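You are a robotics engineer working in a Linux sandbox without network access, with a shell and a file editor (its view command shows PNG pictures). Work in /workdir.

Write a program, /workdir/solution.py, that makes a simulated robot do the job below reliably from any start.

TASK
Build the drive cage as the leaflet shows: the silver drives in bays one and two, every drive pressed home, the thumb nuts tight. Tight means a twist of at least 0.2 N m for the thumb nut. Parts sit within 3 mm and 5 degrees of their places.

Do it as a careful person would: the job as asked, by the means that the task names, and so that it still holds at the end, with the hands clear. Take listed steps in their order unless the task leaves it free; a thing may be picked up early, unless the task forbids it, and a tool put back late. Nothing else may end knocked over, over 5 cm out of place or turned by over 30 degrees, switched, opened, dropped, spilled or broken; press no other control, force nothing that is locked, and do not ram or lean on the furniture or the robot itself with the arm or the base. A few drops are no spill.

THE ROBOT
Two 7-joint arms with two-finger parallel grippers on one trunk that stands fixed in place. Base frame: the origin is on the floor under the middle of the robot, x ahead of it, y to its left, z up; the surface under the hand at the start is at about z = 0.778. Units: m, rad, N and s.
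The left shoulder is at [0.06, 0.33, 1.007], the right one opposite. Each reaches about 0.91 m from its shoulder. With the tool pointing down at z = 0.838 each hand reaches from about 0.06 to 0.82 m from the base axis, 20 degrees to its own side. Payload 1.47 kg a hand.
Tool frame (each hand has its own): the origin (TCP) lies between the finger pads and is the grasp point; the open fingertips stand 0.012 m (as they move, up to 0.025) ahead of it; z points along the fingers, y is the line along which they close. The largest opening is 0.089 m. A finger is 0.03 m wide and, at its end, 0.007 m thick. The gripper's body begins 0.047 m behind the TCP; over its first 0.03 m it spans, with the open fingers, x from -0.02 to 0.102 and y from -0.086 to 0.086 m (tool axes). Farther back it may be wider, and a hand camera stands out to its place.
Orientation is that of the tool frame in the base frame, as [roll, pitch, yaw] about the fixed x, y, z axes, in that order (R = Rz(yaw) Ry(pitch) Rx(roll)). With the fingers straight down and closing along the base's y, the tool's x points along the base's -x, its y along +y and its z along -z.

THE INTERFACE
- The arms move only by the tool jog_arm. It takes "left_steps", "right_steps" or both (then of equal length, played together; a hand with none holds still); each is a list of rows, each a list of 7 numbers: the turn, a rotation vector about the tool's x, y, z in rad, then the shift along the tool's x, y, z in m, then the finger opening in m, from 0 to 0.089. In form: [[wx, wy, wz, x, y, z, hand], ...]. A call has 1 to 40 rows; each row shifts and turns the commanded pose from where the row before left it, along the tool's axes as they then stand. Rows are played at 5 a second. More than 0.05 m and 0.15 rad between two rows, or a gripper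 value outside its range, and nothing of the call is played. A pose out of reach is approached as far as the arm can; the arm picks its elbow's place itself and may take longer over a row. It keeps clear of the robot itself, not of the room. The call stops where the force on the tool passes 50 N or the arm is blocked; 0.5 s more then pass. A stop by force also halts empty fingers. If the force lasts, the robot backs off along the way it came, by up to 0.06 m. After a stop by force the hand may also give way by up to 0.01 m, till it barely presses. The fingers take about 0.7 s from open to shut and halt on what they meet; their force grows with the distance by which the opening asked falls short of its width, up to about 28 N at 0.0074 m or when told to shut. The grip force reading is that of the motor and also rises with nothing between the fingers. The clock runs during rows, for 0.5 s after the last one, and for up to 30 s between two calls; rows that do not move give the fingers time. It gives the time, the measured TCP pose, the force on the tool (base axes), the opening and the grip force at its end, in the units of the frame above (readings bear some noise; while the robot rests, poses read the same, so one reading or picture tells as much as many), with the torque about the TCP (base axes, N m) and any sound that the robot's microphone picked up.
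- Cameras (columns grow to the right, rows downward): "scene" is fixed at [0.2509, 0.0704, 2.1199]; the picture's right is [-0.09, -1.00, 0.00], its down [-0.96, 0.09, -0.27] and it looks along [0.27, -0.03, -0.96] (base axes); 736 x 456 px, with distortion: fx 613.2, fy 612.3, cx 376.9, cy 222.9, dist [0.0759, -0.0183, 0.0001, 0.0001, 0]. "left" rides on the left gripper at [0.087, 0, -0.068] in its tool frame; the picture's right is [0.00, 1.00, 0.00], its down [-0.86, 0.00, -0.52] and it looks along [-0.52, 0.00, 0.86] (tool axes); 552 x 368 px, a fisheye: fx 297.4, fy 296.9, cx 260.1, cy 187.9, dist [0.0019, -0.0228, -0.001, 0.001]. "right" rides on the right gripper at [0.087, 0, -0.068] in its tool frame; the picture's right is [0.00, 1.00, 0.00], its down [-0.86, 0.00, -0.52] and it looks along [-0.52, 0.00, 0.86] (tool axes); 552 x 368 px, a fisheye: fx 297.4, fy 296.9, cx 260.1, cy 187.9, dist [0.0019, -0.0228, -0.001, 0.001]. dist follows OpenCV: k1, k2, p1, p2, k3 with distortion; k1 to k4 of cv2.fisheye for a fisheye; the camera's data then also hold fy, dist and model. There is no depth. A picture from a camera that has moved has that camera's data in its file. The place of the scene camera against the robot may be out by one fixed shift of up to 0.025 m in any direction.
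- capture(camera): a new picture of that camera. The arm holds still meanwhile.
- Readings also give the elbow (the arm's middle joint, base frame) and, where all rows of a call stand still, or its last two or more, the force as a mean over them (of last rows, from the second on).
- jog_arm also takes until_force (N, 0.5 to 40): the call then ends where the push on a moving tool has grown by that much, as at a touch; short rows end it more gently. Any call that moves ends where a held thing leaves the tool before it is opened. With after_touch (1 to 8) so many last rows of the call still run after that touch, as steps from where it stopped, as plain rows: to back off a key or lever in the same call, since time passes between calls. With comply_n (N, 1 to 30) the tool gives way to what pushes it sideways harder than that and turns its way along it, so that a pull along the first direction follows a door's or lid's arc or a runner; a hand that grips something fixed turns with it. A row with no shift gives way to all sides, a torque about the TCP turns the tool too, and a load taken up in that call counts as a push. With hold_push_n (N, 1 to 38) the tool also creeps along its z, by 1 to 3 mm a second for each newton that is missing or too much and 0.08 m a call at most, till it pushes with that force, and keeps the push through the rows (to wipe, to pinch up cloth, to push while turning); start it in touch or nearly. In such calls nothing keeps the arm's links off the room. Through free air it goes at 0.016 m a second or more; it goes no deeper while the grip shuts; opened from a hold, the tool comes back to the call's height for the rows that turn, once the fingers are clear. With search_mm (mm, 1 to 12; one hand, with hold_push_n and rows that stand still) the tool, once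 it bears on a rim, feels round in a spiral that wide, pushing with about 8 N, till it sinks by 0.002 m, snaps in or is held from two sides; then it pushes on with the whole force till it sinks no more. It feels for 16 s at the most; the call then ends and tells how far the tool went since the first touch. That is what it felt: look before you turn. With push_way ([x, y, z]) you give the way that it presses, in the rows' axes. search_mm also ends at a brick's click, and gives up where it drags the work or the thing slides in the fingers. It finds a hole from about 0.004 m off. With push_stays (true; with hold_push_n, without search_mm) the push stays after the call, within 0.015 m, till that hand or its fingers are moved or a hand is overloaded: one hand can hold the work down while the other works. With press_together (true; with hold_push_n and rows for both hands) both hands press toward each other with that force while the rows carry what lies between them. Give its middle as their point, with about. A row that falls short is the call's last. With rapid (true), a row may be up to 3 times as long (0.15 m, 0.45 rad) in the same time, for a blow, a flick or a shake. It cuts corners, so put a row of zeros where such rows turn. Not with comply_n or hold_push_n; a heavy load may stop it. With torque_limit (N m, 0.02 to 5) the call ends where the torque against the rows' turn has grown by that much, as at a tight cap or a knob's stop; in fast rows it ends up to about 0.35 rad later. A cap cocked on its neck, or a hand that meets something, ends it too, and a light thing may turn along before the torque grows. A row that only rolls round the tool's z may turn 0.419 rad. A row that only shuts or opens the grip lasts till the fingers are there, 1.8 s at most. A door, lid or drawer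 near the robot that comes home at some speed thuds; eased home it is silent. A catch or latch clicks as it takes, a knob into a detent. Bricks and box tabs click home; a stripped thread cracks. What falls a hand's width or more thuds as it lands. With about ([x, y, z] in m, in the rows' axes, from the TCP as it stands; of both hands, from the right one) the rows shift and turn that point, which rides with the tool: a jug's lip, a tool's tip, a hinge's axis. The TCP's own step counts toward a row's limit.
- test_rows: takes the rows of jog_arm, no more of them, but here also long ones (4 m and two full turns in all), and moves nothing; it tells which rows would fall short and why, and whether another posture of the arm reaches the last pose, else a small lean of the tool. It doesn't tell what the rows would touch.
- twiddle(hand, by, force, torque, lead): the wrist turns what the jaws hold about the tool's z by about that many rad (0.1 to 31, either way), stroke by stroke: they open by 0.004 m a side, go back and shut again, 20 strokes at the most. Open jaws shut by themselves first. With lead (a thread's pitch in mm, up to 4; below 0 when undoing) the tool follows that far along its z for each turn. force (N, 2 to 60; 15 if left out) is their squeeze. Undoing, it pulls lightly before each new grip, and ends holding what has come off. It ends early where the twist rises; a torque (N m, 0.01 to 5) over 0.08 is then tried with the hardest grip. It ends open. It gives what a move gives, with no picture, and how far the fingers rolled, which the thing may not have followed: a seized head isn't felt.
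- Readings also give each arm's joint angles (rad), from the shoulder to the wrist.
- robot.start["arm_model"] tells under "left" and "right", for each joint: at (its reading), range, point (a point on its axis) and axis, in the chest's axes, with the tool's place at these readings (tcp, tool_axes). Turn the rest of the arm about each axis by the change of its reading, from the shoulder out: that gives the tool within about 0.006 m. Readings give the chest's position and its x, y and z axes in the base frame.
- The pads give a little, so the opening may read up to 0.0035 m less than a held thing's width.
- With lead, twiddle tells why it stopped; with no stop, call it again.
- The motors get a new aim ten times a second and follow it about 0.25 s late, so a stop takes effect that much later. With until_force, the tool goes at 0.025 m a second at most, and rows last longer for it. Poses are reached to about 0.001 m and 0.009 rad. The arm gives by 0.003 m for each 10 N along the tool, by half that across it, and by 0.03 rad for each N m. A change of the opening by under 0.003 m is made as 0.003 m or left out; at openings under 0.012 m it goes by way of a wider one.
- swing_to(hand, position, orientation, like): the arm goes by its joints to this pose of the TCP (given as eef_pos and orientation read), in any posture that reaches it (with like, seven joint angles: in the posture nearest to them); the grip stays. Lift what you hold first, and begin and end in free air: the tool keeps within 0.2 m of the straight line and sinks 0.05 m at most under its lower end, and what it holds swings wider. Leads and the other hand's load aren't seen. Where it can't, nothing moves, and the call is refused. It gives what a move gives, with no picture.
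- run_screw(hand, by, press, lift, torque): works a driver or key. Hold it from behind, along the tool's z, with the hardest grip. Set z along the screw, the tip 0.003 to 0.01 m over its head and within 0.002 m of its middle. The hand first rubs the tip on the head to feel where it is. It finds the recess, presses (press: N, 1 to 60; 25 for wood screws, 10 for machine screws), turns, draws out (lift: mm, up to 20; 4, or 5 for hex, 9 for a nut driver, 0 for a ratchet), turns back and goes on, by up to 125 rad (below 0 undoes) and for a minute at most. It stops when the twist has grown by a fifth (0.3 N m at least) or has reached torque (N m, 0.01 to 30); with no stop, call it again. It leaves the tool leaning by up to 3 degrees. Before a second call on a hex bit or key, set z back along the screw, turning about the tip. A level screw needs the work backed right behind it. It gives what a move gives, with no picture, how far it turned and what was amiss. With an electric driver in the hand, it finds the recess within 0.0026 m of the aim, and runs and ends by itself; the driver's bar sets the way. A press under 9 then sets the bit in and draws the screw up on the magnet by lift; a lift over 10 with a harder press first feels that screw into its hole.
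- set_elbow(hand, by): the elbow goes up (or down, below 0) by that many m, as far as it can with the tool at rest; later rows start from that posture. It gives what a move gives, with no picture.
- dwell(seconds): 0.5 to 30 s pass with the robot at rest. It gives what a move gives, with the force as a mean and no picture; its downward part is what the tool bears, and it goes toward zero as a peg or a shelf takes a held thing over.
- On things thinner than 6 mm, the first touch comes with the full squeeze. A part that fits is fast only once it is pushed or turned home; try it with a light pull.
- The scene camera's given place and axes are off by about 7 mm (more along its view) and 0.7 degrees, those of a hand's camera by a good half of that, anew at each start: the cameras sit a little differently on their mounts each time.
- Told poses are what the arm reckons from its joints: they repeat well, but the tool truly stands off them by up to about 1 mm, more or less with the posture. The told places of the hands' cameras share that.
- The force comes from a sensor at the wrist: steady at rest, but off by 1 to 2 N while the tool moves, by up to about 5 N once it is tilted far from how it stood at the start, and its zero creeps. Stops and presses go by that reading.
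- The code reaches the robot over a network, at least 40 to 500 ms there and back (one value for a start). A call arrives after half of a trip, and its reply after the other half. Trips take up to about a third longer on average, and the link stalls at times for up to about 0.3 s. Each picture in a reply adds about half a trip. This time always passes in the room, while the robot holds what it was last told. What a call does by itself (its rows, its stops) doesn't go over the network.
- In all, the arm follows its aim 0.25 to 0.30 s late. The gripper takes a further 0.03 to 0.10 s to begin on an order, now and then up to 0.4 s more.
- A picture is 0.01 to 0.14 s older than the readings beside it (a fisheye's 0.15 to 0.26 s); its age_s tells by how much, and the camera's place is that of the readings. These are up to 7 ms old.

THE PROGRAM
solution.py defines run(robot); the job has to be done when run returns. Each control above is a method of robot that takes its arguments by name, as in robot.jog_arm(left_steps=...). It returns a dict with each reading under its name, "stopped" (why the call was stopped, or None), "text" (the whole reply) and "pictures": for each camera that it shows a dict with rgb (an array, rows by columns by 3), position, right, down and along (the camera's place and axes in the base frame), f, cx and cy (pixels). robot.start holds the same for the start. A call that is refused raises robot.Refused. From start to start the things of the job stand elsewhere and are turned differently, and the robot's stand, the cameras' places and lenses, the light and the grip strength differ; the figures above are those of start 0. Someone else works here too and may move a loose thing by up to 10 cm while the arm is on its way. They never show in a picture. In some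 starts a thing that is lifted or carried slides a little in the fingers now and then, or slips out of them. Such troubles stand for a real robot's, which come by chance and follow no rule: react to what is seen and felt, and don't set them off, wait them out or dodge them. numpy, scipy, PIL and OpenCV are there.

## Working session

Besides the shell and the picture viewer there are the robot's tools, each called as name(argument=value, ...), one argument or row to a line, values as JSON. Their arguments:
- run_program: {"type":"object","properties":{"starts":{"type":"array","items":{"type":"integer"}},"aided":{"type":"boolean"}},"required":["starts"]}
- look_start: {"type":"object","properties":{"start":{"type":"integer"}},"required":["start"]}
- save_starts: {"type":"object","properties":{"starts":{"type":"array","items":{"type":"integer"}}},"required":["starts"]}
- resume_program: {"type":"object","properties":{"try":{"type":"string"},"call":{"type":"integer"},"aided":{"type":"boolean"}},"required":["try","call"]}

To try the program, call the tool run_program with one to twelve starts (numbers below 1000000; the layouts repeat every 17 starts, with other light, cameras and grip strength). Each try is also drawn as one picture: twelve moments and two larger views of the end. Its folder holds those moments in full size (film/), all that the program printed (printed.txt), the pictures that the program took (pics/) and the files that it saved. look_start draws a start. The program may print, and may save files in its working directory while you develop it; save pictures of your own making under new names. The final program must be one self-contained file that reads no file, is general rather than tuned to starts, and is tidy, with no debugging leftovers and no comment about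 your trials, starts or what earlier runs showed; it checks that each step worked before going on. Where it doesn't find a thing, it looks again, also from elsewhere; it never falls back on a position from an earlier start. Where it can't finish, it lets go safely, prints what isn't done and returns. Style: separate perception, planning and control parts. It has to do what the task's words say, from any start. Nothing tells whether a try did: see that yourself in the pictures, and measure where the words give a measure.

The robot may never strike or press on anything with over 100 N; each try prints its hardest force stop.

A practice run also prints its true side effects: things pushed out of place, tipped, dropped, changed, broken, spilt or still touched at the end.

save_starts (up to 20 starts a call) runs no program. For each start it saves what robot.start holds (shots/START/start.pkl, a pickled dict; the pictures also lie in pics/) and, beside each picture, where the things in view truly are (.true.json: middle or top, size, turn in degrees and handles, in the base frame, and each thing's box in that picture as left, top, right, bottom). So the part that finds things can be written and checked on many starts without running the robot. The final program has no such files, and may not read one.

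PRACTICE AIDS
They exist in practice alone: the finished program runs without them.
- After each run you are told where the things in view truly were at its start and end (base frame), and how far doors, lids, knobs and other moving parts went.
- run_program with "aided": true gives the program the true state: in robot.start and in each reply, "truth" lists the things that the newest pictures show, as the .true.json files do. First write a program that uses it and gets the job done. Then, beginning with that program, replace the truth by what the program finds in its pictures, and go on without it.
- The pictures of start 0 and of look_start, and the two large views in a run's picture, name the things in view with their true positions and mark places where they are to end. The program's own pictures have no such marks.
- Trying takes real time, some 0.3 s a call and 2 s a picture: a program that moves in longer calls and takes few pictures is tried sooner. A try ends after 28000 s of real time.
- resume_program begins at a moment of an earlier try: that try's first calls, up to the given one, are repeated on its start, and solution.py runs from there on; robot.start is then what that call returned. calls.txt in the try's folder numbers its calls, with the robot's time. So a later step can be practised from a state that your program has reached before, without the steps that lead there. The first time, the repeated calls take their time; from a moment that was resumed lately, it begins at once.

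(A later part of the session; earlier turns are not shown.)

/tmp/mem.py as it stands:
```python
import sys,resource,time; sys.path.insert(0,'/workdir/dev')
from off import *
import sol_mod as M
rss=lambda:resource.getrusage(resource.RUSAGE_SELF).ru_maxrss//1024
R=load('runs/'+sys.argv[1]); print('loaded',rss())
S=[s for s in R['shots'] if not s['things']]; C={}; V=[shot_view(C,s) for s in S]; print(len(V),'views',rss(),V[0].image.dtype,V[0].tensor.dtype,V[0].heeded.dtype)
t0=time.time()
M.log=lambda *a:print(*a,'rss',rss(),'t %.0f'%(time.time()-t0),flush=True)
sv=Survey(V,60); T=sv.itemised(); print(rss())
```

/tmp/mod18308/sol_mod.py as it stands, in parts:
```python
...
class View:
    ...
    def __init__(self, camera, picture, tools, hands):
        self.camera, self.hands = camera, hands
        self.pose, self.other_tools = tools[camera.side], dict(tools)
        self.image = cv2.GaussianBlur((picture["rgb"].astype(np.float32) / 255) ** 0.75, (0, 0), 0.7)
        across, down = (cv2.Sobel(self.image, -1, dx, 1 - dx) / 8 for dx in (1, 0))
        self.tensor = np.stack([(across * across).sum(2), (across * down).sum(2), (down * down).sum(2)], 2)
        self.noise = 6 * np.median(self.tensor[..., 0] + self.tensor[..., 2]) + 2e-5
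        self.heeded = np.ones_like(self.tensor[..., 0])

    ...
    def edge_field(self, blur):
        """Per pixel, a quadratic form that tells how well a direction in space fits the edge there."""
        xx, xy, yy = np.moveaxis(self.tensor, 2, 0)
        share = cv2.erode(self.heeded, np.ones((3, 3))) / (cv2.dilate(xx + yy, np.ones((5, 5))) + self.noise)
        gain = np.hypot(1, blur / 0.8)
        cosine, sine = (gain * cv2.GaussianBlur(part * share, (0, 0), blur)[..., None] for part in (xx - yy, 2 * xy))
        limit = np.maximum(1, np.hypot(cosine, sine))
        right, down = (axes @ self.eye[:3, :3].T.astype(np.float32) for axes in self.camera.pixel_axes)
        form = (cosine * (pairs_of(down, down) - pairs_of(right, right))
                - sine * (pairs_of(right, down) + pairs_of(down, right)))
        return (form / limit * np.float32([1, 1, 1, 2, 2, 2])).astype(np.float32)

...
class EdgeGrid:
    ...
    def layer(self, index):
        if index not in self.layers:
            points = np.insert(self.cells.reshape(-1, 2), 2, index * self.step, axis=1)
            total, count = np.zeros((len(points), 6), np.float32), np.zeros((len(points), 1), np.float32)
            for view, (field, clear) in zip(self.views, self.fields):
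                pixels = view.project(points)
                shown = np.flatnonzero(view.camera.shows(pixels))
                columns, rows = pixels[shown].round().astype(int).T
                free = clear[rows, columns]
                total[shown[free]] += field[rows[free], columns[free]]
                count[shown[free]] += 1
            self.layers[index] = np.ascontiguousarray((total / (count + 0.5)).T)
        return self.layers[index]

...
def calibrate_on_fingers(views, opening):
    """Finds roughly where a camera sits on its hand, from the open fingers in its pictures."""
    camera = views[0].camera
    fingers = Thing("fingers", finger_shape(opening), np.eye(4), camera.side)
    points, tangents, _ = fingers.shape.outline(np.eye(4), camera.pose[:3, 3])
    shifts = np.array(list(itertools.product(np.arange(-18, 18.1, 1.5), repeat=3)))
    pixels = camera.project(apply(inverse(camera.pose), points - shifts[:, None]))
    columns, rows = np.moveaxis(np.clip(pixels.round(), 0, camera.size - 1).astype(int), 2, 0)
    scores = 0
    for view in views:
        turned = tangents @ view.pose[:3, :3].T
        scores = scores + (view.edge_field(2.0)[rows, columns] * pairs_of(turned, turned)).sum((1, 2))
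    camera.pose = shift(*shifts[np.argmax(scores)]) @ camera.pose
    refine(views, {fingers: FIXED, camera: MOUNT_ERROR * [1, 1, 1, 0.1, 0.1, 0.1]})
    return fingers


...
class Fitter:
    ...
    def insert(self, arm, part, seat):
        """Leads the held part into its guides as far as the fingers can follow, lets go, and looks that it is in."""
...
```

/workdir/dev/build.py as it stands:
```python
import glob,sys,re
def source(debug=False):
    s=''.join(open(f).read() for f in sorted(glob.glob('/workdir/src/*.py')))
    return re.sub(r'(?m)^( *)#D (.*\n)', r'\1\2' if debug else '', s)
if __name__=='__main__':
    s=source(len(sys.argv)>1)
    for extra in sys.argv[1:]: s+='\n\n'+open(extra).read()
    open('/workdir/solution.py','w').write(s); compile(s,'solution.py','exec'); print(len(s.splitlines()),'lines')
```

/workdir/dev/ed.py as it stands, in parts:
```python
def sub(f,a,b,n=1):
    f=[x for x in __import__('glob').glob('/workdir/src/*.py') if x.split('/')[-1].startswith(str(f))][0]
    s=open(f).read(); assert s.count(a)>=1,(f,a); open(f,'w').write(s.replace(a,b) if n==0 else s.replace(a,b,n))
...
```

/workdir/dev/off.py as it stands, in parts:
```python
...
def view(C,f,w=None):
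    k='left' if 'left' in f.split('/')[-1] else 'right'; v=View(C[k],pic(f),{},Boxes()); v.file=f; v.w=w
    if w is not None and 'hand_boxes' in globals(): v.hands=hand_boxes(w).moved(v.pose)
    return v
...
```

```bash
cd /workdir; cat src/80_job.py
```

```text
# ----------------------------------------------------------------------------
# The job: looking for things
# ----------------------------------------------------------------------------

class Lookout:
    """Takes the cameras round the table: to survey it, and to find what has been lost."""

    CLEAR = 0.33

    def __init__(self, motion):
        self.motion, self.room, self.rounds = motion, motion.room, 0

    def look_from(self, viewpoints, opening, *arguments):
        """Takes a picture at each of the viewpoints that an empty hand can get to."""
        views = []
        for arm in self.room.arms:
            self.motion.go_home(arm.other)
            for pose in () if arm.held else viewpoints(self.room, arm, *arguments):
                if self.motion.go(arm, pose, opening):
                    views.append(arm.look())
        return views

    def survey(self):
        """Finds all the things of the job, if need be with a second round of pictures from elsewhere."""
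        for arm in self.room.arms:
            arm.play(glide(arm.target, at_height(arm.target, 350)), SURVEY_OPENING)
        views = []
        for arm in self.room.arms:
            arm.swing(arm.home)
            arm.play([], rest=3)
            views.append(arm.look())
        for offset in (0, 50):
            views += self.look_from(table_viewpoints, SURVEY_OPENING, offset)
            survey = Survey(views, SURVEY_OPENING)
            if not survey.missing():
                return Scene(survey.itemised())
        raise Trouble("not found: " + ", ".join(survey.missing()))

    def fresh_offset(self):
        """A number below 60 that differs from one round of pictures to the next."""
        self.rounds += 1
        return 23 * self.rounds % 60

    def look_round(self, thing, seat):
        """Looks at where a thing is thought to be, from many sides, and again at a doubtful find. Gives the find."""
        views, score = [], 0.0
        for _ in range(2):
            if score < self.CLEAR:
                middle = apply(thing.pose, thing.shape.middle())[:2]
                views += self.look_from(close_viewpoints, 89, np.r_[middle, 30], self.fresh_offset() - 30)
                #D log('LOCATE',thing.name,fmt(thing.pose),len(views)); note_locate(thing,seat,len(views))
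                score = self.room.scene.locate(views, thing, seat, (middle - 200, middle + 200))
        return thing.pose, score

    def look_for(self, thing, seat):
        """Seeks a lost thing where it was and then all over the table, with the hands out of where it might be."""
        room, last, height = self.room, thing.pose, thing.hull().corners()[..., 2].max()
        room.beware_of(thing, height)
        for arm in room.arms:
            self.motion.rise(arm)
        while height > 20 and any(arm.boxes().gap(room.unknown) < 9 for arm in room.arms):
            height -= 10
            room.beware_of(thing, height)
        find = self.look_round(thing, seat)
        if find[1] < self.CLEAR:
            views = self.look_from(table_viewpoints, 89, self.fresh_offset())
            #D log('WHOLE TABLE',thing.name,len(views))
            if room.scene.locate(views, thing, seat, TABLE_AREA) > Search.FAINT:
                find = best_find([find, self.look_round(thing, seat)])
        if find[1] < Search.FAINT:
            thing.pose = last
            raise Trouble(f"the {thing.name} is not to be seen")
        thing.pose = find[0]
        #D log('FOUND',thing.name,fmt(thing.pose),'%.2f'%find[1],truth_near(thing))
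        room.beware_of(None)


# ----------------------------------------------------------------------------
# The job: taking, passing and leaving parts
# ----------------------------------------------------------------------------

class Handler:
    """Gets parts into and out of the hands."""

    def __init__(self, motion):
        self.motion, self.scene, self.planner = motion, motion.room.scene, Planner(motion.room)

    def grasp(self, part, pick):
        """Shuts the fingers on a part, after a last look at it, and checks its width between them."""
        arm, grip = pick.arm, pick.grip
        self.motion.move(arm, pick.hover, grip.opening)
        relative = inverse(arm.other.pose @ part.pose if part.holder else part.pose) @ pick.pose
        views = [arm.look(), arm.other.look()] if part.holder else [arm.look()]
        self.scene.confirm_for_grasp(views, part)
        pose = part.pose_in(views[0]) @ relative
        hover = pose @ inverse(pick.pose) @ pick.hover
        advance = max(fingertip(grip.width) - fingertip(grip.opening), 0)
        way = [*glide(arm.target, hover), *creep(hover, pose, 4)]
        if grip.shallow:
            way += creep(pose, drawn_back(pose, -advance - 4), 1.5)
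        stopped = arm.play(way, until_force=4 if grip.shallow else 6)
        if not stopped or difference(pose, arm.pose)[2] > -4:
            #D log('  at',difference(pose,arm.pose)[:3],bool(stopped))
            arm.play([drawn_back(arm.pose, advance)] if stopped else [], rest=1)
            arm.play([], grip.width - 11, rest=1)
            #D log('  grip',part.name,arm.width,arm.force)
            if -3.5 < arm.width - grip.width < 6:
                return
            arm.play([], grip.opening, rest=1)
        arm.play(glide(arm.target, hover))
        raise Lost(part, "was missed by the fingers")

    def take(self, part, pick):
        self.grasp(part, pick)
        pick.arm.hold(part, pick.grip)
        if self.motion.rise(pick.arm):
            self.let_go(pick.arm)
            raise Lost(part, "is caught on something")

    def let_go(self, arm, gap=6):
        arm.part_with()
        arm.play([], arm.width + gap, rest=1)
        self.motion.withdraw(arm)

    def put_down(self, arm, pose):
        """Sets the held part on the table, with the tool about at that pose."""
        self.motion.move(arm, raised(pose, arm.slide + 30))
        arm.play(creep(arm.target, raised(pose, -4), 3), until_force=6)
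        self.let_go(arm, 12)

    def lay_aside(self, arm):
        """Lays the held part on the bare table, to be looked for and taken afresh."""
        part = arm.held
        self.motion.rise(arm)
        self.put_down(arm, self.planner.resting_place(arm))
        raise Lost(part, "had to be put down")

    def hand_over(self, giver, seat):
        """Passes the held part to the other hand so that it can be fitted, or else lays it aside."""
        part = giver.held
        offer, pick = self.planner.meeting(giver, part, seat, part.pose, giver.width) or self.lay_aside(giver)
        #D log('HAND OVER',fmt(offer),fmt(pick.pose))
        self.motion.go_home(pick.arm)
        self.motion.move(giver, offer)
        pick.pose, pick.hover = (giver.pose @ inverse(offer) @ pose for pose in (pick.pose, pick.hover))
        self.grasp(part, pick)
        giver.held = None
        pick.arm.hold(part, pick.grip)
        giver.play([], giver.width + 10, rest=1)
        self.motion.withdraw(giver)
        self.motion.go_home(giver)

    def set_floor(self):
        """Sets the cage's floor where both hands can work on it, unless it stands well as it is."""
        floor = self.scene.cage
        for site in self.planner.better_sites()[:20]:
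            pick = self.planner.floor_pick(site)
            #D log('SITE',fmt(floor.pose),'->',fmt(site),bool(pick))
            if pick is not None:
                self.take(floor, pick)
                self.put_down(pick.arm, site @ pick.grip.pose)
                floor.pose = site
                self.scene.confirm([pick.arm.look()], floor)
                return
        if tilt_of(floor.pose) > 1.5:
            raise Lost(floor, "does not stand level")


# ----------------------------------------------------------------------------
# The job: fitting a part
# ----------------------------------------------------------------------------

class Fitter:
    """Brings a part into its seat in the cage: one hand guides it while the other one watches."""

    def __init__(self, handler):
        self.handler, self.motion, self.planner, self.scene = handler, handler.motion, handler.planner, handler.scene

    def fit(self, part, seat):
        """Takes a part on from wherever it is till it is fast in its seat."""
        while not self.scene.is_in_guides(part, seat):
            if part.holder is None:
                self.fetch(part, seat)
            arm = next(arm for arm in self.planner.arms if arm.held is part)
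            placing = self.planner.placing(arm, part, seat, part.pose, arm.width)
            if placing is None:
                self.handler.hand_over(arm, seat)
            else:
                self.insert(arm, part, placing[0])
        if part.name == "nut":
            self.screw_down(part, seat)
        else:
            self.press(part, seat)
        self.scene.absorb(part, seat)

    def fetch(self, part, seat):
        pick = self.planner.direct_pick(part, seat)
        if pick is None:
            pick = self.planner.loose_pick(part, seat)
        else:
            held = inverse(pick.grip.pose)
            turned_seat = self.planner.placing(pick.arm, part, seat, held, pick.grip.width)[0]
            self.watch(pick.arm.other, part, turned_seat, held)
            self.scene.confirm([pick.arm.other.look()], self.scene.cage)
        #D log('PART',part.name,pick.arm.side,fmt(pick.pose),'%.1f'%pick.grip.width,pick.grip.opening,pick.grip.shallow)
        self.handler.take(part, pick)

    def watch(self, watcher, part, seat, held):
        """Brings the idle hand to where it sees the part go in."""
        kind, seated = KINDS[part.name], self.scene.cage.pose @ seat @ inverse(held)
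        poses = [raised(seated, kind.entry + ARRIVAL - seat[2, 3]),
                 self.planner.lowest_release(part, seated, kind.grip.width)]
        target = apply(self.scene.cage.pose, (*seat[:2, 3] * (part.name == "nut"), kind.entry))
        for pose in itertools.islice(watching_viewpoints(self.motion.room, watcher, poses, target), 8):
            if is_near(watcher.target, pose, 8, 3) or self.motion.reach(watcher, pose, 89):
                return
        raise Trouble("there is no room for the second hand to watch")

    def tool_for(self, part, seat, height):
        """The tool's pose that has the held part over its seat, its underside at that height."""
        return self.scene.cage.pose @ at_height(seat, height) @ inverse(part.pose)

    def height_in(self, arm):
        """How high the underside of the held part is in the cage."""
        return (inverse(self.scene.cage.pose) @ arm.pose @ arm.held.pose)[2, 3]

    def line_up(self, arm, part, seat):
        """Measures and corrects till the held part hangs just over its guides."""
        self.watch(arm.other, part, seat, part.pose)
        for _ in range(4):
            self.scene.measure_held([arm.look(), arm.other.look()], part)
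            goal = self.tool_for(part, seat, KINDS[part.name].entry + 4)
            #D log('  line up',difference(arm.pose,goal)*[1,1,1,57,57,57])
            close = is_near(at_height(arm.pose, goal[2, 3]), goal, 1.5, 1) and apart(arm.pose, goal)[0] < 4
            arm.play(glide(arm.target, goal, 6), rest=2, until_force=8)
            if close:
                return

    def lower(self, arm, height, stride, **options):
        """Takes the held part straight toward a height. Tells why it stopped, if it did."""
        return arm.play(creep(arm.target, raised(arm.target, height - self.height_in(arm)), stride), **options)

    def enter(self, arm, kind):
        """Lowers the lined-up part till its guides have it, feeling round where it catches. Tells whether they have."""
        for _ in range(3):
            if self.lower(arm, kind.engaged - 2, 2, until_force=5) and self.height_in(arm) > kind.engaged:
                #D log('  caught',arm.held.name,'%.1f'%self.height_in(arm),arm.force)
                arm.feel_in(3)
                #D log('  felt','%.1f'%self.height_in(arm))
            if self.height_in(arm) < kind.engaged + 0.5:
                return True
            if self.height_in(arm) > kind.entry - 3:
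                break
        return False

    def insert(self, arm, part, seat):
        """Leads the held part into its guides as far as the fingers can follow, lets go, and looks that it is in."""
        kind = KINDS[part.name]
        self.motion.move(arm, self.tool_for(part, seat, kind.entry + ARRIVAL))
        for _ in range(3):
            self.line_up(arm, part, seat)
            if self.enter(arm, kind):
                break
            self.lower(arm, kind.entry + 4, 3, until_force=8)
        else:
            raise Trouble(f"the {part.name} does not go in")
        if part.name != "nut":
            seated = raised(arm.target, seat[2, 3] - self.height_in(arm))
            release = self.planner.lowest_release(part, seated, arm.width)
            self.lower(arm, seat[2, 3] + (release - seated)[2, 3], 4, until_force=8, comply_n=2)
        #D log('  release',part.name,'%.1f'%self.height_in(arm),arm.force)
        arm.target = arm.pose
        self.handler.let_go(arm)
        self.scene.find_in_guides([arm.look(), arm.other.look()], part, seat)

    def press(self, part, seat):
        """Presses a part home with the shut fingers, and feels that it sits at its height.

        One that stands proud is rubbed till it sinks; so is the cover, which may hang on one rod unnoticed.
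        """
        kind, standing = KINDS[part.name], max((inverse(self.scene.cage.pose @ seat) @ part.pose)[2, 3], 0)
        point = apply(self.scene.cage.pose @ seat, kind.press) + fingertip(0) * Z
        arm, over = self.planner.upright(point + (standing + 12) * Z, 0, part)
        self.motion.move(arm, over, 0)
        touched = arm.play(creep(over, at_height(over, point[2] - 5), 2.5), until_force=3)
        #D log('  touch','%.1f'%(arm.pose[2,3]-point[2]),arm.force)
        for attempt in range(3 if touched else 0):
            if attempt:
                arm.feel_in(2)
            arm.play([], rest=10, hold_push_n=kind.force)
            #D log('  press','%.1f'%(arm.pose[2,3]-point[2]),arm.force)
            if arm.pose[2, 3] < point[2] + 2 and (attempt or part.name != "cover"):
                break
        height, arm.target = arm.pose[2, 3] - point[2], arm.pose
        self.motion.withdraw(arm)
        if not touched or abs(height) > 2.8:
            raise Lost(part, "does not sit at its height")

    def screw_down(self, nut, seat):
        """Runs a nut down its rod stroke by stroke, tightens it, and looks that it sits on the cover."""
        grip = KINDS["nut"].grip
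        arm, over = self.planner.upright(apply(self.scene.cage.pose @ seat, 53 * Z), 36, nut)
        self.motion.go_home(arm.other)
        self.motion.move(arm, over, 36)
        if arm.play(creep(over, raised(over, -25), 4), until_force=5):
            raise Lost(nut, "is in the fingers' way")
        for _ in range(14):
            arm.roll(-2.2, 34)
            arm.play([], 0, rest=1)
            #D log('  stroke',arm.width,arm.force)
            if abs(arm.width - grip.width) > 3:
                raise Lost(nut, "is not between the fingers")
            if arm.roll(2.2, 0, torque_limit=0.12):
                break
            arm.play([], 34, rest=1)
        tight = arm.twiddle(by=5, lead=0.8, torque=NUT_TORQUE)
        arm.play([], 36, rest=1)
        self.motion.withdraw(arm)
        self.scene.find_in_guides([arm.look()], nut, seat)
        #D log('  nut','tight' if tight else 'LOOSE')
        if not tight:
            raise Trouble("the nut is not tight")


# ----------------------------------------------------------------------------
# The job: the leaflet's steps, in order
# ----------------------------------------------------------------------------

class Builder:
    TRIES = 12

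    def __init__(self, robot):
        self.arms = list(Rig(robot).arms.values())
        self.room = Room(self.arms)
        self.motion = Motion(self.room)
        self.lookout, self.handler, self.steps = Lookout(self.motion), None, list(LEAFLET)

    def build(self):
        scene = self.room.scene = self.lookout.survey()
        self.handler = Handler(self.motion)
        fitter = Fitter(self.handler)
        self.persist(self.handler.set_floor)
        while self.steps:
            name, seat = self.steps[0]
            part = min(scene.named(name), key=lambda part: apart(part.pose, scene.cage.pose)[0])
            self.persist(functools.partial(fitter.fit, part, seat), part, seat)
            del self.steps[0]

    def persist(self, step, part=None, seat=None):
        """Tries a step again after trouble.

        What was lost is looked for first, and a part that has twice come to nothing in the hand is laid aside.
        """
        lost, setbacks = None, 0
        for _ in range(self.TRIES):
            try:
                if lost is not None:
                    self.lookout.look_for(lost, seat if lost is part else None)
                    lost = None
                for arm in self.arms:
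                    if arm.held is not None and setbacks > 1:
                        arm.slide = arm.LONG_SLIDE
                        self.handler.lay_aside(arm)
                return step()
            except Trouble as trouble:
                #D log('TROUBLE',trouble)
                print(f"Trying again: {trouble}.")
                setbacks = setbacks + 1 if any(arm.held for arm in self.arms) else 0
                if isinstance(trouble, Lost) and trouble.thing.holder is None:
                    lost = trouble.thing
        raise Trouble("no further try is left")

    def retire(self):
        """Sets down whatever is still held, on the bare table if it can, and takes the hands clear."""
        for arm in self.arms:
            with contextlib.suppress(Trouble):
                if arm.held is not None:
                    self.handler.lay_aside(arm)
            with contextlib.suppress(Trouble):
                if arm.held is not None:
                    arm.play(creep(arm.target, at_height(arm.target, 10), 4), until_force=5)
                    self.handler.let_go(arm)
        for arm in self.arms:
            with contextlib.suppress(Trouble):
                self.motion.rise(arm)
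                self.motion.go_home(arm)


def run(robot):
    builder = Builder(robot)
    try:
        builder.build()
        print("The cage is built, with its drives pressed home and its nuts tight.")
    except Exception as error:
        #D import traceback; log('GAVE UP',traceback.format_exc())
        left = Counter(name for name, _ in builder.steps)
        print(f"Stopping: {error}. Not fitted: " + ", ".join(f"{name} ({count})" for name, count in left.items()) + ".")
    builder.retire()
```

```bash
cd /workdir; cp -r src /tmp/src_v8; cat dev/ed.py; python3 - <<'E'
import sys; sys.path.insert(0,'dev')
from ed import *
sub('20','''        self.image = cv2.GaussianBlur((picture["rgb"].astype(np.float32) / 255) ** 0.75, (0, 0), 0.7)
        across, down = (cv2.Sobel(self.image, -1, dx, 1 - dx) / 8 for dx in (1, 0))
''','''        colours = cv2.GaussianBlur((picture["rgb"].astype(np.float32) / 255) ** 0.75, (0, 0), 0.7)
        across, down = (cv2.Sobel(colours, -1, dx, 1 - dx) / 8 for dx in (1, 0))
        self.image = colours.mean(2)
''')
sub('20','self.heeded = np.ones_like(self.tensor[..., 0])','self.heeded = np.ones(self.image.shape, np.uint8)')
sub('20','np.float32([1, 1, 1, 2, 2, 2])).astype(np.float32)','np.float32([1, 1, 1, 2, 2, 2])).astype(np.float16)')
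sub('20','''(field, clear) in zip''','''(field, clear) in zip''')
sub('20','''(view.edge_field(2.0)[rows, columns] * pairs_of''','''(view.edge_field(2.0)[rows, columns] * pairs_of''')
E
python3 dev/build.py dev/rec.py; timeout 500 python3 /tmp/mem.py 042_start203 2>&1 | tail -40; grep -n "\.image" src/*.py dev/*.py | head -20
```

```text
def sub(f,a,b,n=1):
    f=[x for x in __import__('glob').glob('/workdir/src/*.py') if x.split('/')[-1].startswith(str(f))][0]
    s=open(f).read(); assert s.count(a)>=1,(f,a); open(f,'w').write(s.replace(a,b) if n==0 else s.replace(a,b,n))
def swap(f,start,end,new):
    """replaces from the start text up to (not including) the end text"""
    f=[x for x in __import__('glob').glob('/workdir/src/*.py') if x.split('/')[-1].startswith(str(f))][0]
    s=open(f).read(); i=s.index(start); j=len(s) if end is None else s.index(end,i+1); open(f,'w').write(s[:i]+new+s[j:])
2537 lines
loaded 81
18 views 176 float32 float32 uint8
survey wall rack (729.2,-195.2,0.0) yaw 90.0 tilt 0.0 0.45 rss 282 t 6
survey divider rack (590.0,244.6,-0.0) yaw 90.0 tilt 0.0 0.49 rss 302 t 8
survey drive rack (715.0,243.3,0.0) yaw 89.9 tilt 0.0 0.47 rss 313 t 10
survey floor (507.2,15.2,0.0) yaw 134.3 tilt 0.0 0.62 rss 318 t 11
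survey cover (572.2,-212.3,0.0) yaw 83.1 tilt 0.0 0.66 rss 318 t 12
survey backplane (754.3,5.9,10.0) yaw -81.6 tilt 0.0 0.64 rss 318 t 15
survey leaflet (862.3,14.6,0.0) yaw -87.8 tilt 0.0 0.62 rss 318 t 20
survey nut (807.4,-101.2,0.0) yaw 1.0 tilt 0.0 0.72 rss 318 t 21
survey nut (646.4,-422.8,0.0) yaw -0.3 tilt 0.0 0.72 rss 318 t 21
survey nut (700.8,-343.1,-0.0) yaw -0.0 tilt 0.0 0.67 rss 318 t 21
survey nut (344.6,-156.8,-0.0) yaw 1.0 tilt 0.0 0.65 rss 318 t 21
   way wall (755.4,-194.8,4.0) yaw 90.0 tilt 0.0 202.4 rss 318 t 21
   way wall (755.3,-194.9,4.0) yaw -90.0 tilt 0.0 24.2 rss 318 t 21
   way wall (703.5,-194.8,4.0) yaw -90.1 tilt 0.0 367.8 rss 318 t 22
   way wall (703.6,-194.7,4.0) yaw 90.0 tilt 0.0 30.6 rss 318 t 22
   way black drive (714.7,151.9,4.0) yaw 91.2 tilt 0.0 120.2 rss 318 t 22
   way black drive (714.8,152.5,4.0) yaw -89.9 tilt 0.0 779.8 rss 318 t 22
   way black drive (714.8,198.3,4.0) yaw 90.2 tilt 0.0 104.2 rss 318 t 22
   way black drive (714.8,198.4,4.0) yaw -89.9 tilt 0.0 313.1 rss 318 t 22
   way black drive (714.9,244.3,4.0) yaw 90.0 tilt 0.0 52.1 rss 318 t 22
   way black drive (715.0,244.5,4.0) yaw -90.1 tilt 0.0 499.6 rss 318 t 22
   way black drive (715.0,290.3,4.0) yaw 90.2 tilt 0.0 58.0 rss 318 t 23
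   way black drive (715.0,290.4,4.0) yaw -89.8 tilt 0.0 481.1 rss 318 t 23
   way black drive (715.1,336.1,4.0) yaw 89.9 tilt 0.0 95.8 rss 318 t 23
   way black drive (715.1,336.2,4.0) yaw -90.1 tilt 0.0 176.8 rss 318 t 23
   way floor (507.8,15.3,0.0) yaw 134.1 tilt 0.0 1.1 rss 318 t 23
   way floor (507.8,15.3,0.0) yaw -45.9 tilt 0.0 3.1 rss 318 t 23
   way backplane (754.3,5.9,10.0) yaw -81.6 tilt 0.0 566.6 rss 318 t 24
   way backplane (754.3,5.9,10.0) yaw 98.4 tilt 0.0 356.3 rss 318 t 24
drives [np.float32(0.83), np.float32(1.85), np.float32(0.68), np.float32(0.75), np.float32(1.74)] rss 318 t 24
318
src/20_perception.py:89:        self.image = colours.mean(2)
src/20_perception.py:92:        self.heeded = np.ones(self.image.shape, np.uint8)
src/30_finding.py:31:    values = face_values(views, drive, points, Z, others, lambda view: view.image / np.median(view.image))
src/30_finding.py:41:                              lambda view: view.image, 0.3) for stretch in stretches]
dev/off.py:19:    im=cv2.resize(np.clip(v.image**g*255,0,255).astype(np.uint8)[:,:,::-1],None,fx=scale,fy=scale,interpolation=cv2.INTER_CUBIC).copy(); allp=[]
dev/off.py:48:    im=np.mean([cv2.remap(x.image[:,:,::-1].copy(),x.project(P).astype(np.float32),None,cv2.INTER_CUBIC) for x in vs],0)
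```

```bash
cd /workdir; sed -i 's/np.clip(v.image\*\*g\*255,0,255).astype(np.uint8)\[:,:,::-1\]/np.dstack([np.clip(v.image**g*255,0,255).astype(np.uint8)]*3)/; s/x.image\[:,:,::-1\].copy()/np.dstack([x.image]*3)/' dev/off.py; (timeout 550 python3 dev/sur.py '042_*' > /tmp/sur.txt 2>&1 &) ; cat src/00_geometry.py src/10_models.py
```

```text
"""Builds the five-bay drive cage with two arms and their hand cameras.

Lengths are in mm, with z measured from the table top; poses are 4 x 4 matrices.
The parts of this file: geometry, models, perception, planning, control, the job.
"""
import contextlib
import copy
import functools
import itertools
from collections import Counter

import cv2
import numpy as np
from scipy.spatial.transform import Rotation

TABLE_HEIGHT = 778.0
X, Y, Z = np.eye(3)


class Trouble(Exception):
    """A step could not be done, or did not work."""


class Lost(Trouble):
    """A thing is not where it was thought to be."""

    def __init__(self, thing, how):
        super().__init__(f"the {thing.name} {how}")
        self.thing = thing


def by_cost(options):
    """The choices in pairs of a cost and a choice, the cheapest first."""
    return [choice for _, choice in sorted(options, key=lambda option: option[0])]


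def cheapest(options):
    return next(iter(by_cost(options)), None)


# ----------------------------------------------------------------------------
# Geometry
# ----------------------------------------------------------------------------

def make_pose(rotation=np.eye(3), position=(0, 0, 0)):
    pose = np.eye(4)
    pose[:3, :3], pose[:3, 3] = rotation, position
    return pose


def shift(x=0.0, y=0.0, z=0.0):
    return make_pose(position=(x, y, z))


def rotation_of(vector):
    return cv2.Rodrigues(np.array(vector, float))[0]


def turn(axis, degrees):
    return make_pose(rotation_of(axis * np.radians(degrees)))


def nudge(change):
    """The pose given by three shifts and a rotation vector."""
    return make_pose(rotation_of(change[3:]), change[:3])


def inverse(pose):
    return make_pose(pose[:3, :3].T, -pose[:3, 3] @ pose[:3, :3])


def apply(pose, points):
    return np.asarray(points) @ pose[:3, :3].T + pose[:3, 3]


def unit(vectors):
    return vectors / np.maximum(np.linalg.norm(vectors, axis=-1, keepdims=True), 1e-9)


def difference(start, end):
    """The shift and rotation vector that lead from one pose to another, in the first one's axes."""
    step = inverse(start) @ end
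    return np.r_[step[:3, 3], Rotation.from_matrix(step[:3, :3]).as_rotvec()]


def apart(first, second):
    """How far two poses differ, in mm and degrees."""
    change = difference(first, second)
    return np.linalg.norm(change[:3]), np.degrees(np.linalg.norm(change[3:]))


def is_near(first, second, distance, degrees):
    return bool((np.array(apart(first, second)) < (distance, degrees)).all())


def yaw_of(pose):
    return np.degrees(np.arctan2(pose[1, 0], pose[0, 0]))


def tilt_of(pose):
    return np.degrees(np.arccos(np.clip(pose[2, 2], -1, 1)))


def lean_of(tool):
    """How far the fingers are from pointing straight down."""
    return 180 - tilt_of(tool)


def at_height(pose, height):
    return shift(z=height - pose[2, 3]) @ pose


def raised(pose, height):
    return shift(z=height) @ pose


def drawn_back(pose, distance):
    return pose @ shift(z=-distance)


def spins(step, span=360):
    """Turns about the vertical, so many degrees apart."""
    return [turn(Z, yaw) for yaw in np.arange(0, span, step)]


def tool_pose(position, heading=0.0):
    """Fingers down, and the camera side toward the heading."""
    return shift(*position) @ turn(Z, heading) @ turn(X, 180)


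class Boxes:
    """A set of boxes, each with a pose and three half sizes."""

    CORNERS = np.array(list(itertools.product((-1, 1), repeat=3)))

    def __init__(self, poses=(), halves=()):
        self.poses = np.reshape(poses, (-1, 4, 4))
        self.halves = np.reshape(halves, (-1, 3))

    @staticmethod
    def spanning(*spans):
        """Boxes along the axes, each given as its x, y and z ranges."""
        spans = np.sort(np.array(spans, float), axis=2)
        return Boxes([shift(*middle) for middle in spans.mean(2)], np.diff(spans, axis=2) / 2)

    def __add__(self, other):
        return Boxes(np.r_[self.poses, other.poses], np.r_[self.halves, other.halves])

    def moved(self, poses):
        """The boxes at one pose, or at each of several."""
        poses = np.reshape(poses, (-1, 1, 4, 4))
        return Boxes(poses @ self.poses, np.tile(self.halves, (len(poses), 1)))

    def grown(self, margin):
        return Boxes(self.poses, np.maximum(self.halves + margin, 0.05))

    def corners(self):
        local = self.halves[:, None] * self.CORNERS
        return local @ self.poses[:, :3, :3].transpose(0, 2, 1) + self.poses[:, None, :3, 3]

    def local(self, points):
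        """The points in each box's frame, as boxes by axes by points."""
        return self.poses[:, :3, :3].transpose(0, 2, 1) @ (np.reshape(points, (-1, 3)).T - self.poses[:, :3, 3:])

    def distances(self, points):
        """From each box to each point."""
        return np.linalg.norm(np.maximum(np.abs(self.local(points)) - self.halves[..., None], 0), axis=1)

    def hide(self, eye, points):
        """Which of the points lie behind a box as seen from the eye."""
        start = self.local(eye)
        way = self.local(points) - start
        way[np.abs(way) < 1e-9] = 1e-9
        middle, reach = -start / way, self.halves[..., None] / np.abs(way)
        enter, leave = (middle - reach).max(1), (middle + reach).min(1)
        return ((enter < leave) & (enter > 0) & (enter < 1)).any(0)

    def gap(self, other, enough=40.0):
        """The clearance to other boxes by separating axes; below zero they overlap."""
        theirs, mine = np.nonzero(other.distances(self.poses[:, :3, 3]) < np.linalg.norm(self.halves, axis=1) + enough)
        if not len(mine):
            return enough
        first = self.poses[mine, :3, :3].transpose(0, 2, 1)
        second = other.poses[theirs, :3, :3].transpose(0, 2, 1)
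        crossed = np.cross(first[:, :, None], second[:, None]).reshape(-1, 9, 3)
        axes = np.concatenate([first, second, unit(crossed + 1e-6 * first[:, :1])], axis=1)
        extents = np.concatenate([first * self.halves[mine, :, None],
                                  second * other.halves[theirs, :, None]], axis=1)
        between = other.poses[theirs, :3, 3:] - self.poses[mine, :3, 3:]
        gaps = np.abs(axes @ between)[..., 0] - np.abs(axes @ extents.transpose(0, 2, 1)).sum(2)
        return min(enough, gaps.max(1).min())


# ----------------------------------------------------------------------------
# Models: what the parts, the racks and the gripper measure
# ----------------------------------------------------------------------------

class Shape:
    """Boxes that fill it, boxes that enclose it, and samples along the edges that show in a picture.

    A sample holds a point, its tangent, the normals of the two faces that meet there,
    and a radius if it stands for the outline of a round post.
    """

    def __init__(self, spacing=6.0):
        self.spacing = spacing
        self.boxes = self.hull = Boxes()
        self.samples = np.zeros((0, 13))

    def solid(self, *spans, rounding=0.0):
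        self.hull += Boxes.spanning(spans)
        self.boxes += Boxes.spanning(spans).grown(-rounding * (X + Y))

    def line(self, start, end, face, other_face=None, radius=0.0):
        start, end = np.array(start, float), np.array(end, float)
        count = max(1, round(np.linalg.norm(end - start) / self.spacing))
        points = start + (np.arange(count)[:, None] + 0.5) / count * (end - start)
        rest = np.r_[unit(end - start), face, face if other_face is None else other_face, radius]
        self.samples = np.r_[self.samples, np.c_[points, np.tile(rest, (count, 1))]]

    def block(self, *spans, hidden=(), corner=0.0):
        """A solid box with its edges, but for those along the hidden axes."""
        self.solid(*spans)
        spans = np.sort(np.array(spans, float), axis=1)
        for along, i, j in itertools.product(range(3), (0, 1), (0, 1)):
            first, second = (along + 1) % 3, (along + 2) % 3
            ends = np.zeros((2, 3))
            ends[:, along] = spans[along] + [corner, -corner]
            ends[:, first], ends[:, second] = spans[first, i], spans[second, j]
            if along not in hidden and ends[1, along] - ends[0, along] > 2.5:
                self.line(*ends, np.eye(3)[first] * (2 * i - 1), np.eye(3)[second] * (2 * j - 1))

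    def plate(self, x, y, thickness, corner=0.0):
        self.solid((-x, x), (-y, y), (0, thickness))
        self.mark((0, 0, thickness), x * X, y * Y, Z, corner)
        self.mark((0, 0, 0), x * X, y * Y, -Z, corner)

    def mark(self, centre, across, along, face, corner=0.0):
        """A rectangle on a face, given by its two half sides."""
        for side, run in ((across, along), (along, across)):
            run = run - corner * unit(run)
            for middle in (centre + side, centre - side):
                self.line(middle - run, middle + run, face)

    def hole(self, centre, radius, axis, length):
        for face in (axis, -axis):
            self.ring(centre + face * length / 2, radius, face)

    def ring(self, centre, radius, face, rim=False):
        """A circle on a face: a hole, or with rim the end of a cylinder."""
        across = np.roll(face, 1)
        count = max(8, 4 * round(np.pi * radius / self.spacing))
        for angle in np.arange(count) * 2 * np.pi / count:
            out = across * np.cos(angle) + np.cross(face, across) * np.sin(angle)
            point, tangent = np.array(centre) + radius * out, np.cross(face, out)
            self.line(point - 0.1 * tangent, point + 0.1 * tangent, face, out if rim else face)

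    def post(self, x, y, bottom, top, radius):
        self.solid((x - radius, x + radius), (y - radius, y + radius), (bottom, top), rounding=0.3 * radius)
        for side in (-radius, radius):
            self.line((x, y, bottom + 1), (x, y, top - 1), 0 * Z, radius=side)

    def joined(self, other, pose):
        whole = Shape()
        whole.boxes, whole.hull = self.boxes + other.boxes.moved(pose), self.hull + other.hull.moved(pose)
        samples = other.samples.copy()
        samples[:, :12] = (samples[:, :12].reshape(-1, 3) @ pose[:3, :3].T).reshape(-1, 12)
        samples[:, :3] += pose[:3, 3]
        whole.samples = np.r_[self.samples, samples]
        return whole

    def middle(self):
        corners = self.hull.corners().reshape(-1, 3)
        return (corners.min(0) + corners.max(0)) / 2

    def outline(self, pose, eye):
        """The samples' points and tangents at a pose, and which of them face the eye."""
        eye = apply(inverse(pose), eye)
        points, tangents, face, other_face = (self.samples[:, i:i + 3] for i in (0, 3, 6, 9))
        radius = self.samples[:, 12:]
        sight = unit(eye - points)
        facing = np.maximum((face * sight).sum(1), (other_face * sight).sum(1)) > 0.12
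        facing = (facing | (radius[:, 0] != 0)) & (np.abs((tangents * sight).sum(1)) < 0.96)
        points = points + radius * unit(np.cross(tangents, sight))
        return apply(pose, points), tangents @ pose[:3, :3].T, facing


BAYS = (-40, -20, 0, 20, 40)
GROOVES = (-50, -30, -10, 10, 30, 50)
RODS = tuple(itertools.product((-66, 66), (-42, 42)))
ROD_TOP = 130.0
NUT_TORQUE = 0.28


def floor_shape():
    shape = Shape()
    shape.plate(76, 58, 4.8)
    for x, y in RODS:
        shape.post(x, y, 5, 115, 2.15)
        shape.post(x, y, 115, ROD_TOP, 2.5)
    for x, y in itertools.product((-52, 52), (-22, 22)):
        shape.ring((x, y, 9.6), 4.5, Z, rim=True)
    for x in (-52, 52):
        shape.post(x, 22, 10, 16, 1.5)
    return shape


def backplane_shape():
    shape = Shape()
    shape.plate(58, 29, 1.3)
    for x in BAYS:
        shape.mark((x, -8.5, 2.2), 4.1 * X, 19 * Y, Z)
        shape.mark((x, 20.5, 4.2), 3.5 * X, 4.5 * Y, Z)
        shape.solid((x - 1.5, x + 1.5), (-24, 8), (1.3, 10))
    for x in (-52, 52):
        shape.hole((x, 22, 0.65), 1.85, Z, 1.3)
    return shape


def wall_shape():
    shape = Shape()
    shape.block((-59.5, 59.5), (-1, 3.8), (0, 110), hidden=(2,))
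    for x in (-66, 66):
        shape.block((x - 6.3, x + 6.3), (-6.4, 6.4), (0, 110))
        shape.hole((x, 0, 55), 2.8, Z, 110)
    for x, z, (y, face) in itertools.product(BAYS, (30, 58, 86), ((-1, -Y), (3.8, Y))):
        shape.mark((x, y, z), 3.6 * X, 10 * Z, face, corner=2.5)
    ribs = [((x - 15, x + 15), (3.8, 6.4), (14, 94)) for x in (-40, 0, 40)]
    shape.hull += Boxes.spanning(*ribs, ((-59.5, 59.5), (3.8, 6.4), (0, 14)))
    return shape


def divider_shape():
    shape = Shape(5.0)
    shape.block((-1.5, 1.5), (-38, 38), (0, 80))
    for y, z in itertools.product((-20, 0, 20), (17, 40)):
        shape.hole((0, y, z), 5.5, X, 3)
    return shape


def drive_shape():
    shape = Shape(5.0)
    shape.block((-7.4, 7.4), (-35, 35), (0, 100))
    shape.mark((0, -14, 100), 5 * X, 15.2 * Y, Z)
    shape.mark((7.4, 0, 53), 28 * Y, 38 * Z, X)
    return shape


def wall_markings():
    """Finer lines that tell which way round a wall is: its ribs, and the ends of its slots."""
    shape = Shape()
    for x, side in itertools.product(GROOVES, (-2, 2)):
        shape.line((x + side, 6.4, 18), (x + side, 6.4, 90), Y)
    shape.spacing = 1.5
    for x, z, (y, face) in itertools.product(BAYS, (20, 40, 48, 68, 76, 96), ((-1, -Y), (3.8, Y))):
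        shape.line((x - 1.5, y, z), (x + 1.5, y, z), face)
    return shape


def drive_markings():
    """The same for a drive: its bar code, and the print on its top."""
    shape = Shape(2.0)
    for y in range(-18, 19, 4):
        shape.line((7.4, y, 23), (7.4, y, 31), X)
    for x in (-2.8, 2.8):
        shape.line((x, -26, 100), (x, -2, 100), Z)
    return shape


def cover_shape():
    shape = Shape()
    shape.plate(76, 52, 3, corner=5)
    shape.block((-34.3, 34.3), (-5.8, 5.8), (18, 27.3))
    for x in (-30.2, 30.2):
        shape.block((x - 4.1, x + 4.1), (-5.8, 5.8), (3, 18), hidden=(0, 1))
    for x, y in RODS:
        shape.hole((x, y, 1.5), 2.75, Z, 3)
    for x, y, (z, face) in itertools.product(BAYS, (-24, 24), ((0, -Z), (3, Z))):
        shape.mark((x, y, z), 3.75 * X, 9.5 * Y, face, corner=3)
    return shape


def nut_shape():
    shape = Shape()
    shape.post(0, 0, 4, 14, 12.6)
    shape.solid((-5.5, 5.5), (-5.5, 5.5), (0, 4), rounding=1.5)
    shape.ring((0, 0, 14), 12.6, Z, rim=True)
    shape.ring((0, 0, 4), 12.6, -Z, rim=True)
    shape.ring((0, 0, 0), 5.5, -Z, rim=True)
    shape.hole((0, 0, 7), 2.6, Z, 14)
    return shape


def rack_shape(length, width, height):
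    shape = Shape(8.0)
    shape.block((-length / 2, length / 2), (-width / 2, width / 2), (0, height))
    return shape


def stand_shape():
    """The block under the backplane, which hides it: room is left all round for where it may be."""
    shape = Shape()
    shape.hull = Boxes.spanning(((-48, 48), (-26, 26), (0, 10)))
    return shape


def leaflet_shape():
    board = Shape(12.0)
    board.block((-210, 210), (0, 3), (0, 297))
    return Shape().joined(board, turn(X, -30))


def fingertip(opening):
    """How far the fingertips stand ahead of the tool's origin."""
    return np.sqrt(54 ** 2 - (opening / 2 - 9) ** 2) - 29


def finger_shape(opening):
    """The edges of the open finger pads that stand out against the table."""
    shape, tip = Shape(2.5), fingertip(opening)
    for side in (-1, 1):
        inner, outer = side * opening / 2, side * (opening / 2 + 6.8)
        shape.line((-12, inner, tip), (12, inner, tip), X)
        shape.line((-15, inner, tip - 3), (-15, inner, tip - 28), X)
        shape.line((14.5, inner + 2 * side, tip - 0.3), (14.5, outer - side, tip - 0.3), X)
        shape.line((15, outer, tip - 2), (15, outer, tip - 12), X)
    return shape


def hand_boxes(opening):
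    """The gripper with its camera and wrist, in the tool frame."""
    tip, knuckle = fingertip(opening), np.interp(opening, (0, 20, 50, 89), (50, 61, 74, 86))
    spans = [((-24, 31), (-50, 50), (-80, -45)), ((-38, 38), (-50, 50), (-150, -70)),
             ((-58, -33), (-25, 25), (-122, -78)), ((74, 111), (-16, 16), (-104, -60)),
             ((37, 90), (-16, 16), (-135, -85)), ((-42, 42), (-42, 42), (-295, -150))]
    for side in (-1, 1):
        inner = side * opening / 2
        spans += [((-15, 15), (inner, inner + 7 * side), (tip - 7, tip)),
                  ((-15, 15), (inner, inner + 12 * side), (tip - 40, tip - 7)),
                  ((-15, 15), (inner, inner + 24 * side), (tip - 60, tip - 36)),
                  ((-13, 13), (inner, side * knuckle), (-85, tip - 52))]
    return Boxes.spanning(*spans)


HALF_TURN = turn(Z, 180)


class Grip:
    """Where the tool sits on a part, and how thick the part is between the fingers."""

    def __init__(self, pose, width, play=12, shallow=False):
        self.pose, self.width, self.shallow = pose, width, shallow
        self.opening = min(width + play, 89)


class Kind:
    """A sort of part: its shape, the turns that leave it the same, and how it is held and fitted.

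    Heights are those of its underside over the table: at entry it first meets the cage, and
    once down to engaged it is guided. It is pressed home at a point on its top, with a force in N.
    """

    def __init__(self, shape, symmetries, grip, entry=0, engaged=0, press=None, force=0, leans=(0, -15, 15, -28, 28)):
        self.shape, self.symmetries, self.grip, self.leans = shape, symmetries, grip, leans
        self.entry, self.engaged, self.press, self.force = entry, engaged, press, force


# A nut stands on its collar, lies on its top, or stands on its rim.
NUT_STANCES = [shift(), shift(z=14) @ turn(X, 180),
               *[shift(z=12.6) @ spin @ turn(X, 90) @ shift(z=-9) for spin in spins(12)]]

# Slanting grips on a nut that lies on its top or on its rim, which leave room to get it upright.
NUT_SLANTS = [Grip(shift(z=13) @ turn(Y, 45) @ shift(15, 0, -fingertip(25)), 25),
              Grip(shift(0.5, 0, 9) @ turn(Y, 135) @ shift(z=-fingertip(25)), 25)]

DRIVE = Kind(drive_shape(), spins(360), Grip(tool_pose((0, 0, 105), 90), 14.8), 116, 90, (0, 0, 100), 30)
KINDS = {
    "floor": Kind(floor_shape(), spins(360), None),
    "backplane": Kind(backplane_shape(), spins(360), Grip(tool_pose((0, -8, 29), 90), 3.2), 16, 14, (0, -2, 10), 18),
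    "wall": Kind(wall_shape(), spins(360), Grip(tool_pose((0, 2.7, 88)), 7.2), 130, 110, (0, 1.4, 110), 8),
    "divider": Kind(divider_shape(), spins(180), Grip(tool_pose((0, 0, 84), 90), 2.9), 116, 88, (0, 0, 80), 5),
    "silver drive": DRIVE,
    "black drive": DRIVE,
    "cover": Kind(cover_shape(), spins(180), Grip(tool_pose((0, 0, 31)), 11.5), 130, 125, (0, 0, 29.5), 10),
    "nut": Kind(nut_shape(), spins(30), Grip(tool_pose((0, 0, 27)), 25), 130, 127),
}

MARKINGS = {KINDS["wall"].shape: wall_markings(), DRIVE.shape: drive_markings()}

# The leaflet's steps: each part with its place in the frame of the cage's floor.
LEAFLET = [
    ("backplane", shift(z=10)),
    ("wall", shift(0, 42, 6) @ HALF_TURN),
    ("wall", shift(0, -42, 6)),
    *[("divider", shift(x, 0, 20)) for x in GROOVES],
    *[("silver drive", shift(x, 0, 15)) for x in BAYS[:2]],
    *[("black drive", shift(x, 0, 15)) for x in BAYS[2:]],
    ("cover", shift(z=116)),
    *[("nut", shift(x, y, 119)) for x, y in RODS],
]

# The racks: their sizes, and what stands in their slots.
RACKS = {
    "wall rack": ((166, 88, 24), "wall", [shift(0, -26, 4), shift(0, 26, 4) @ HALF_TURN]),
    "divider rack": ((212, 94, 24), "divider", [shift(36 * slot - 90, 0, 4) for slot in range(6)]),
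    "drive rack": ((226, 92, 29), "black drive", [shift(46 * slot - 92, 0, 4) for slot in range(5)]),
}
```

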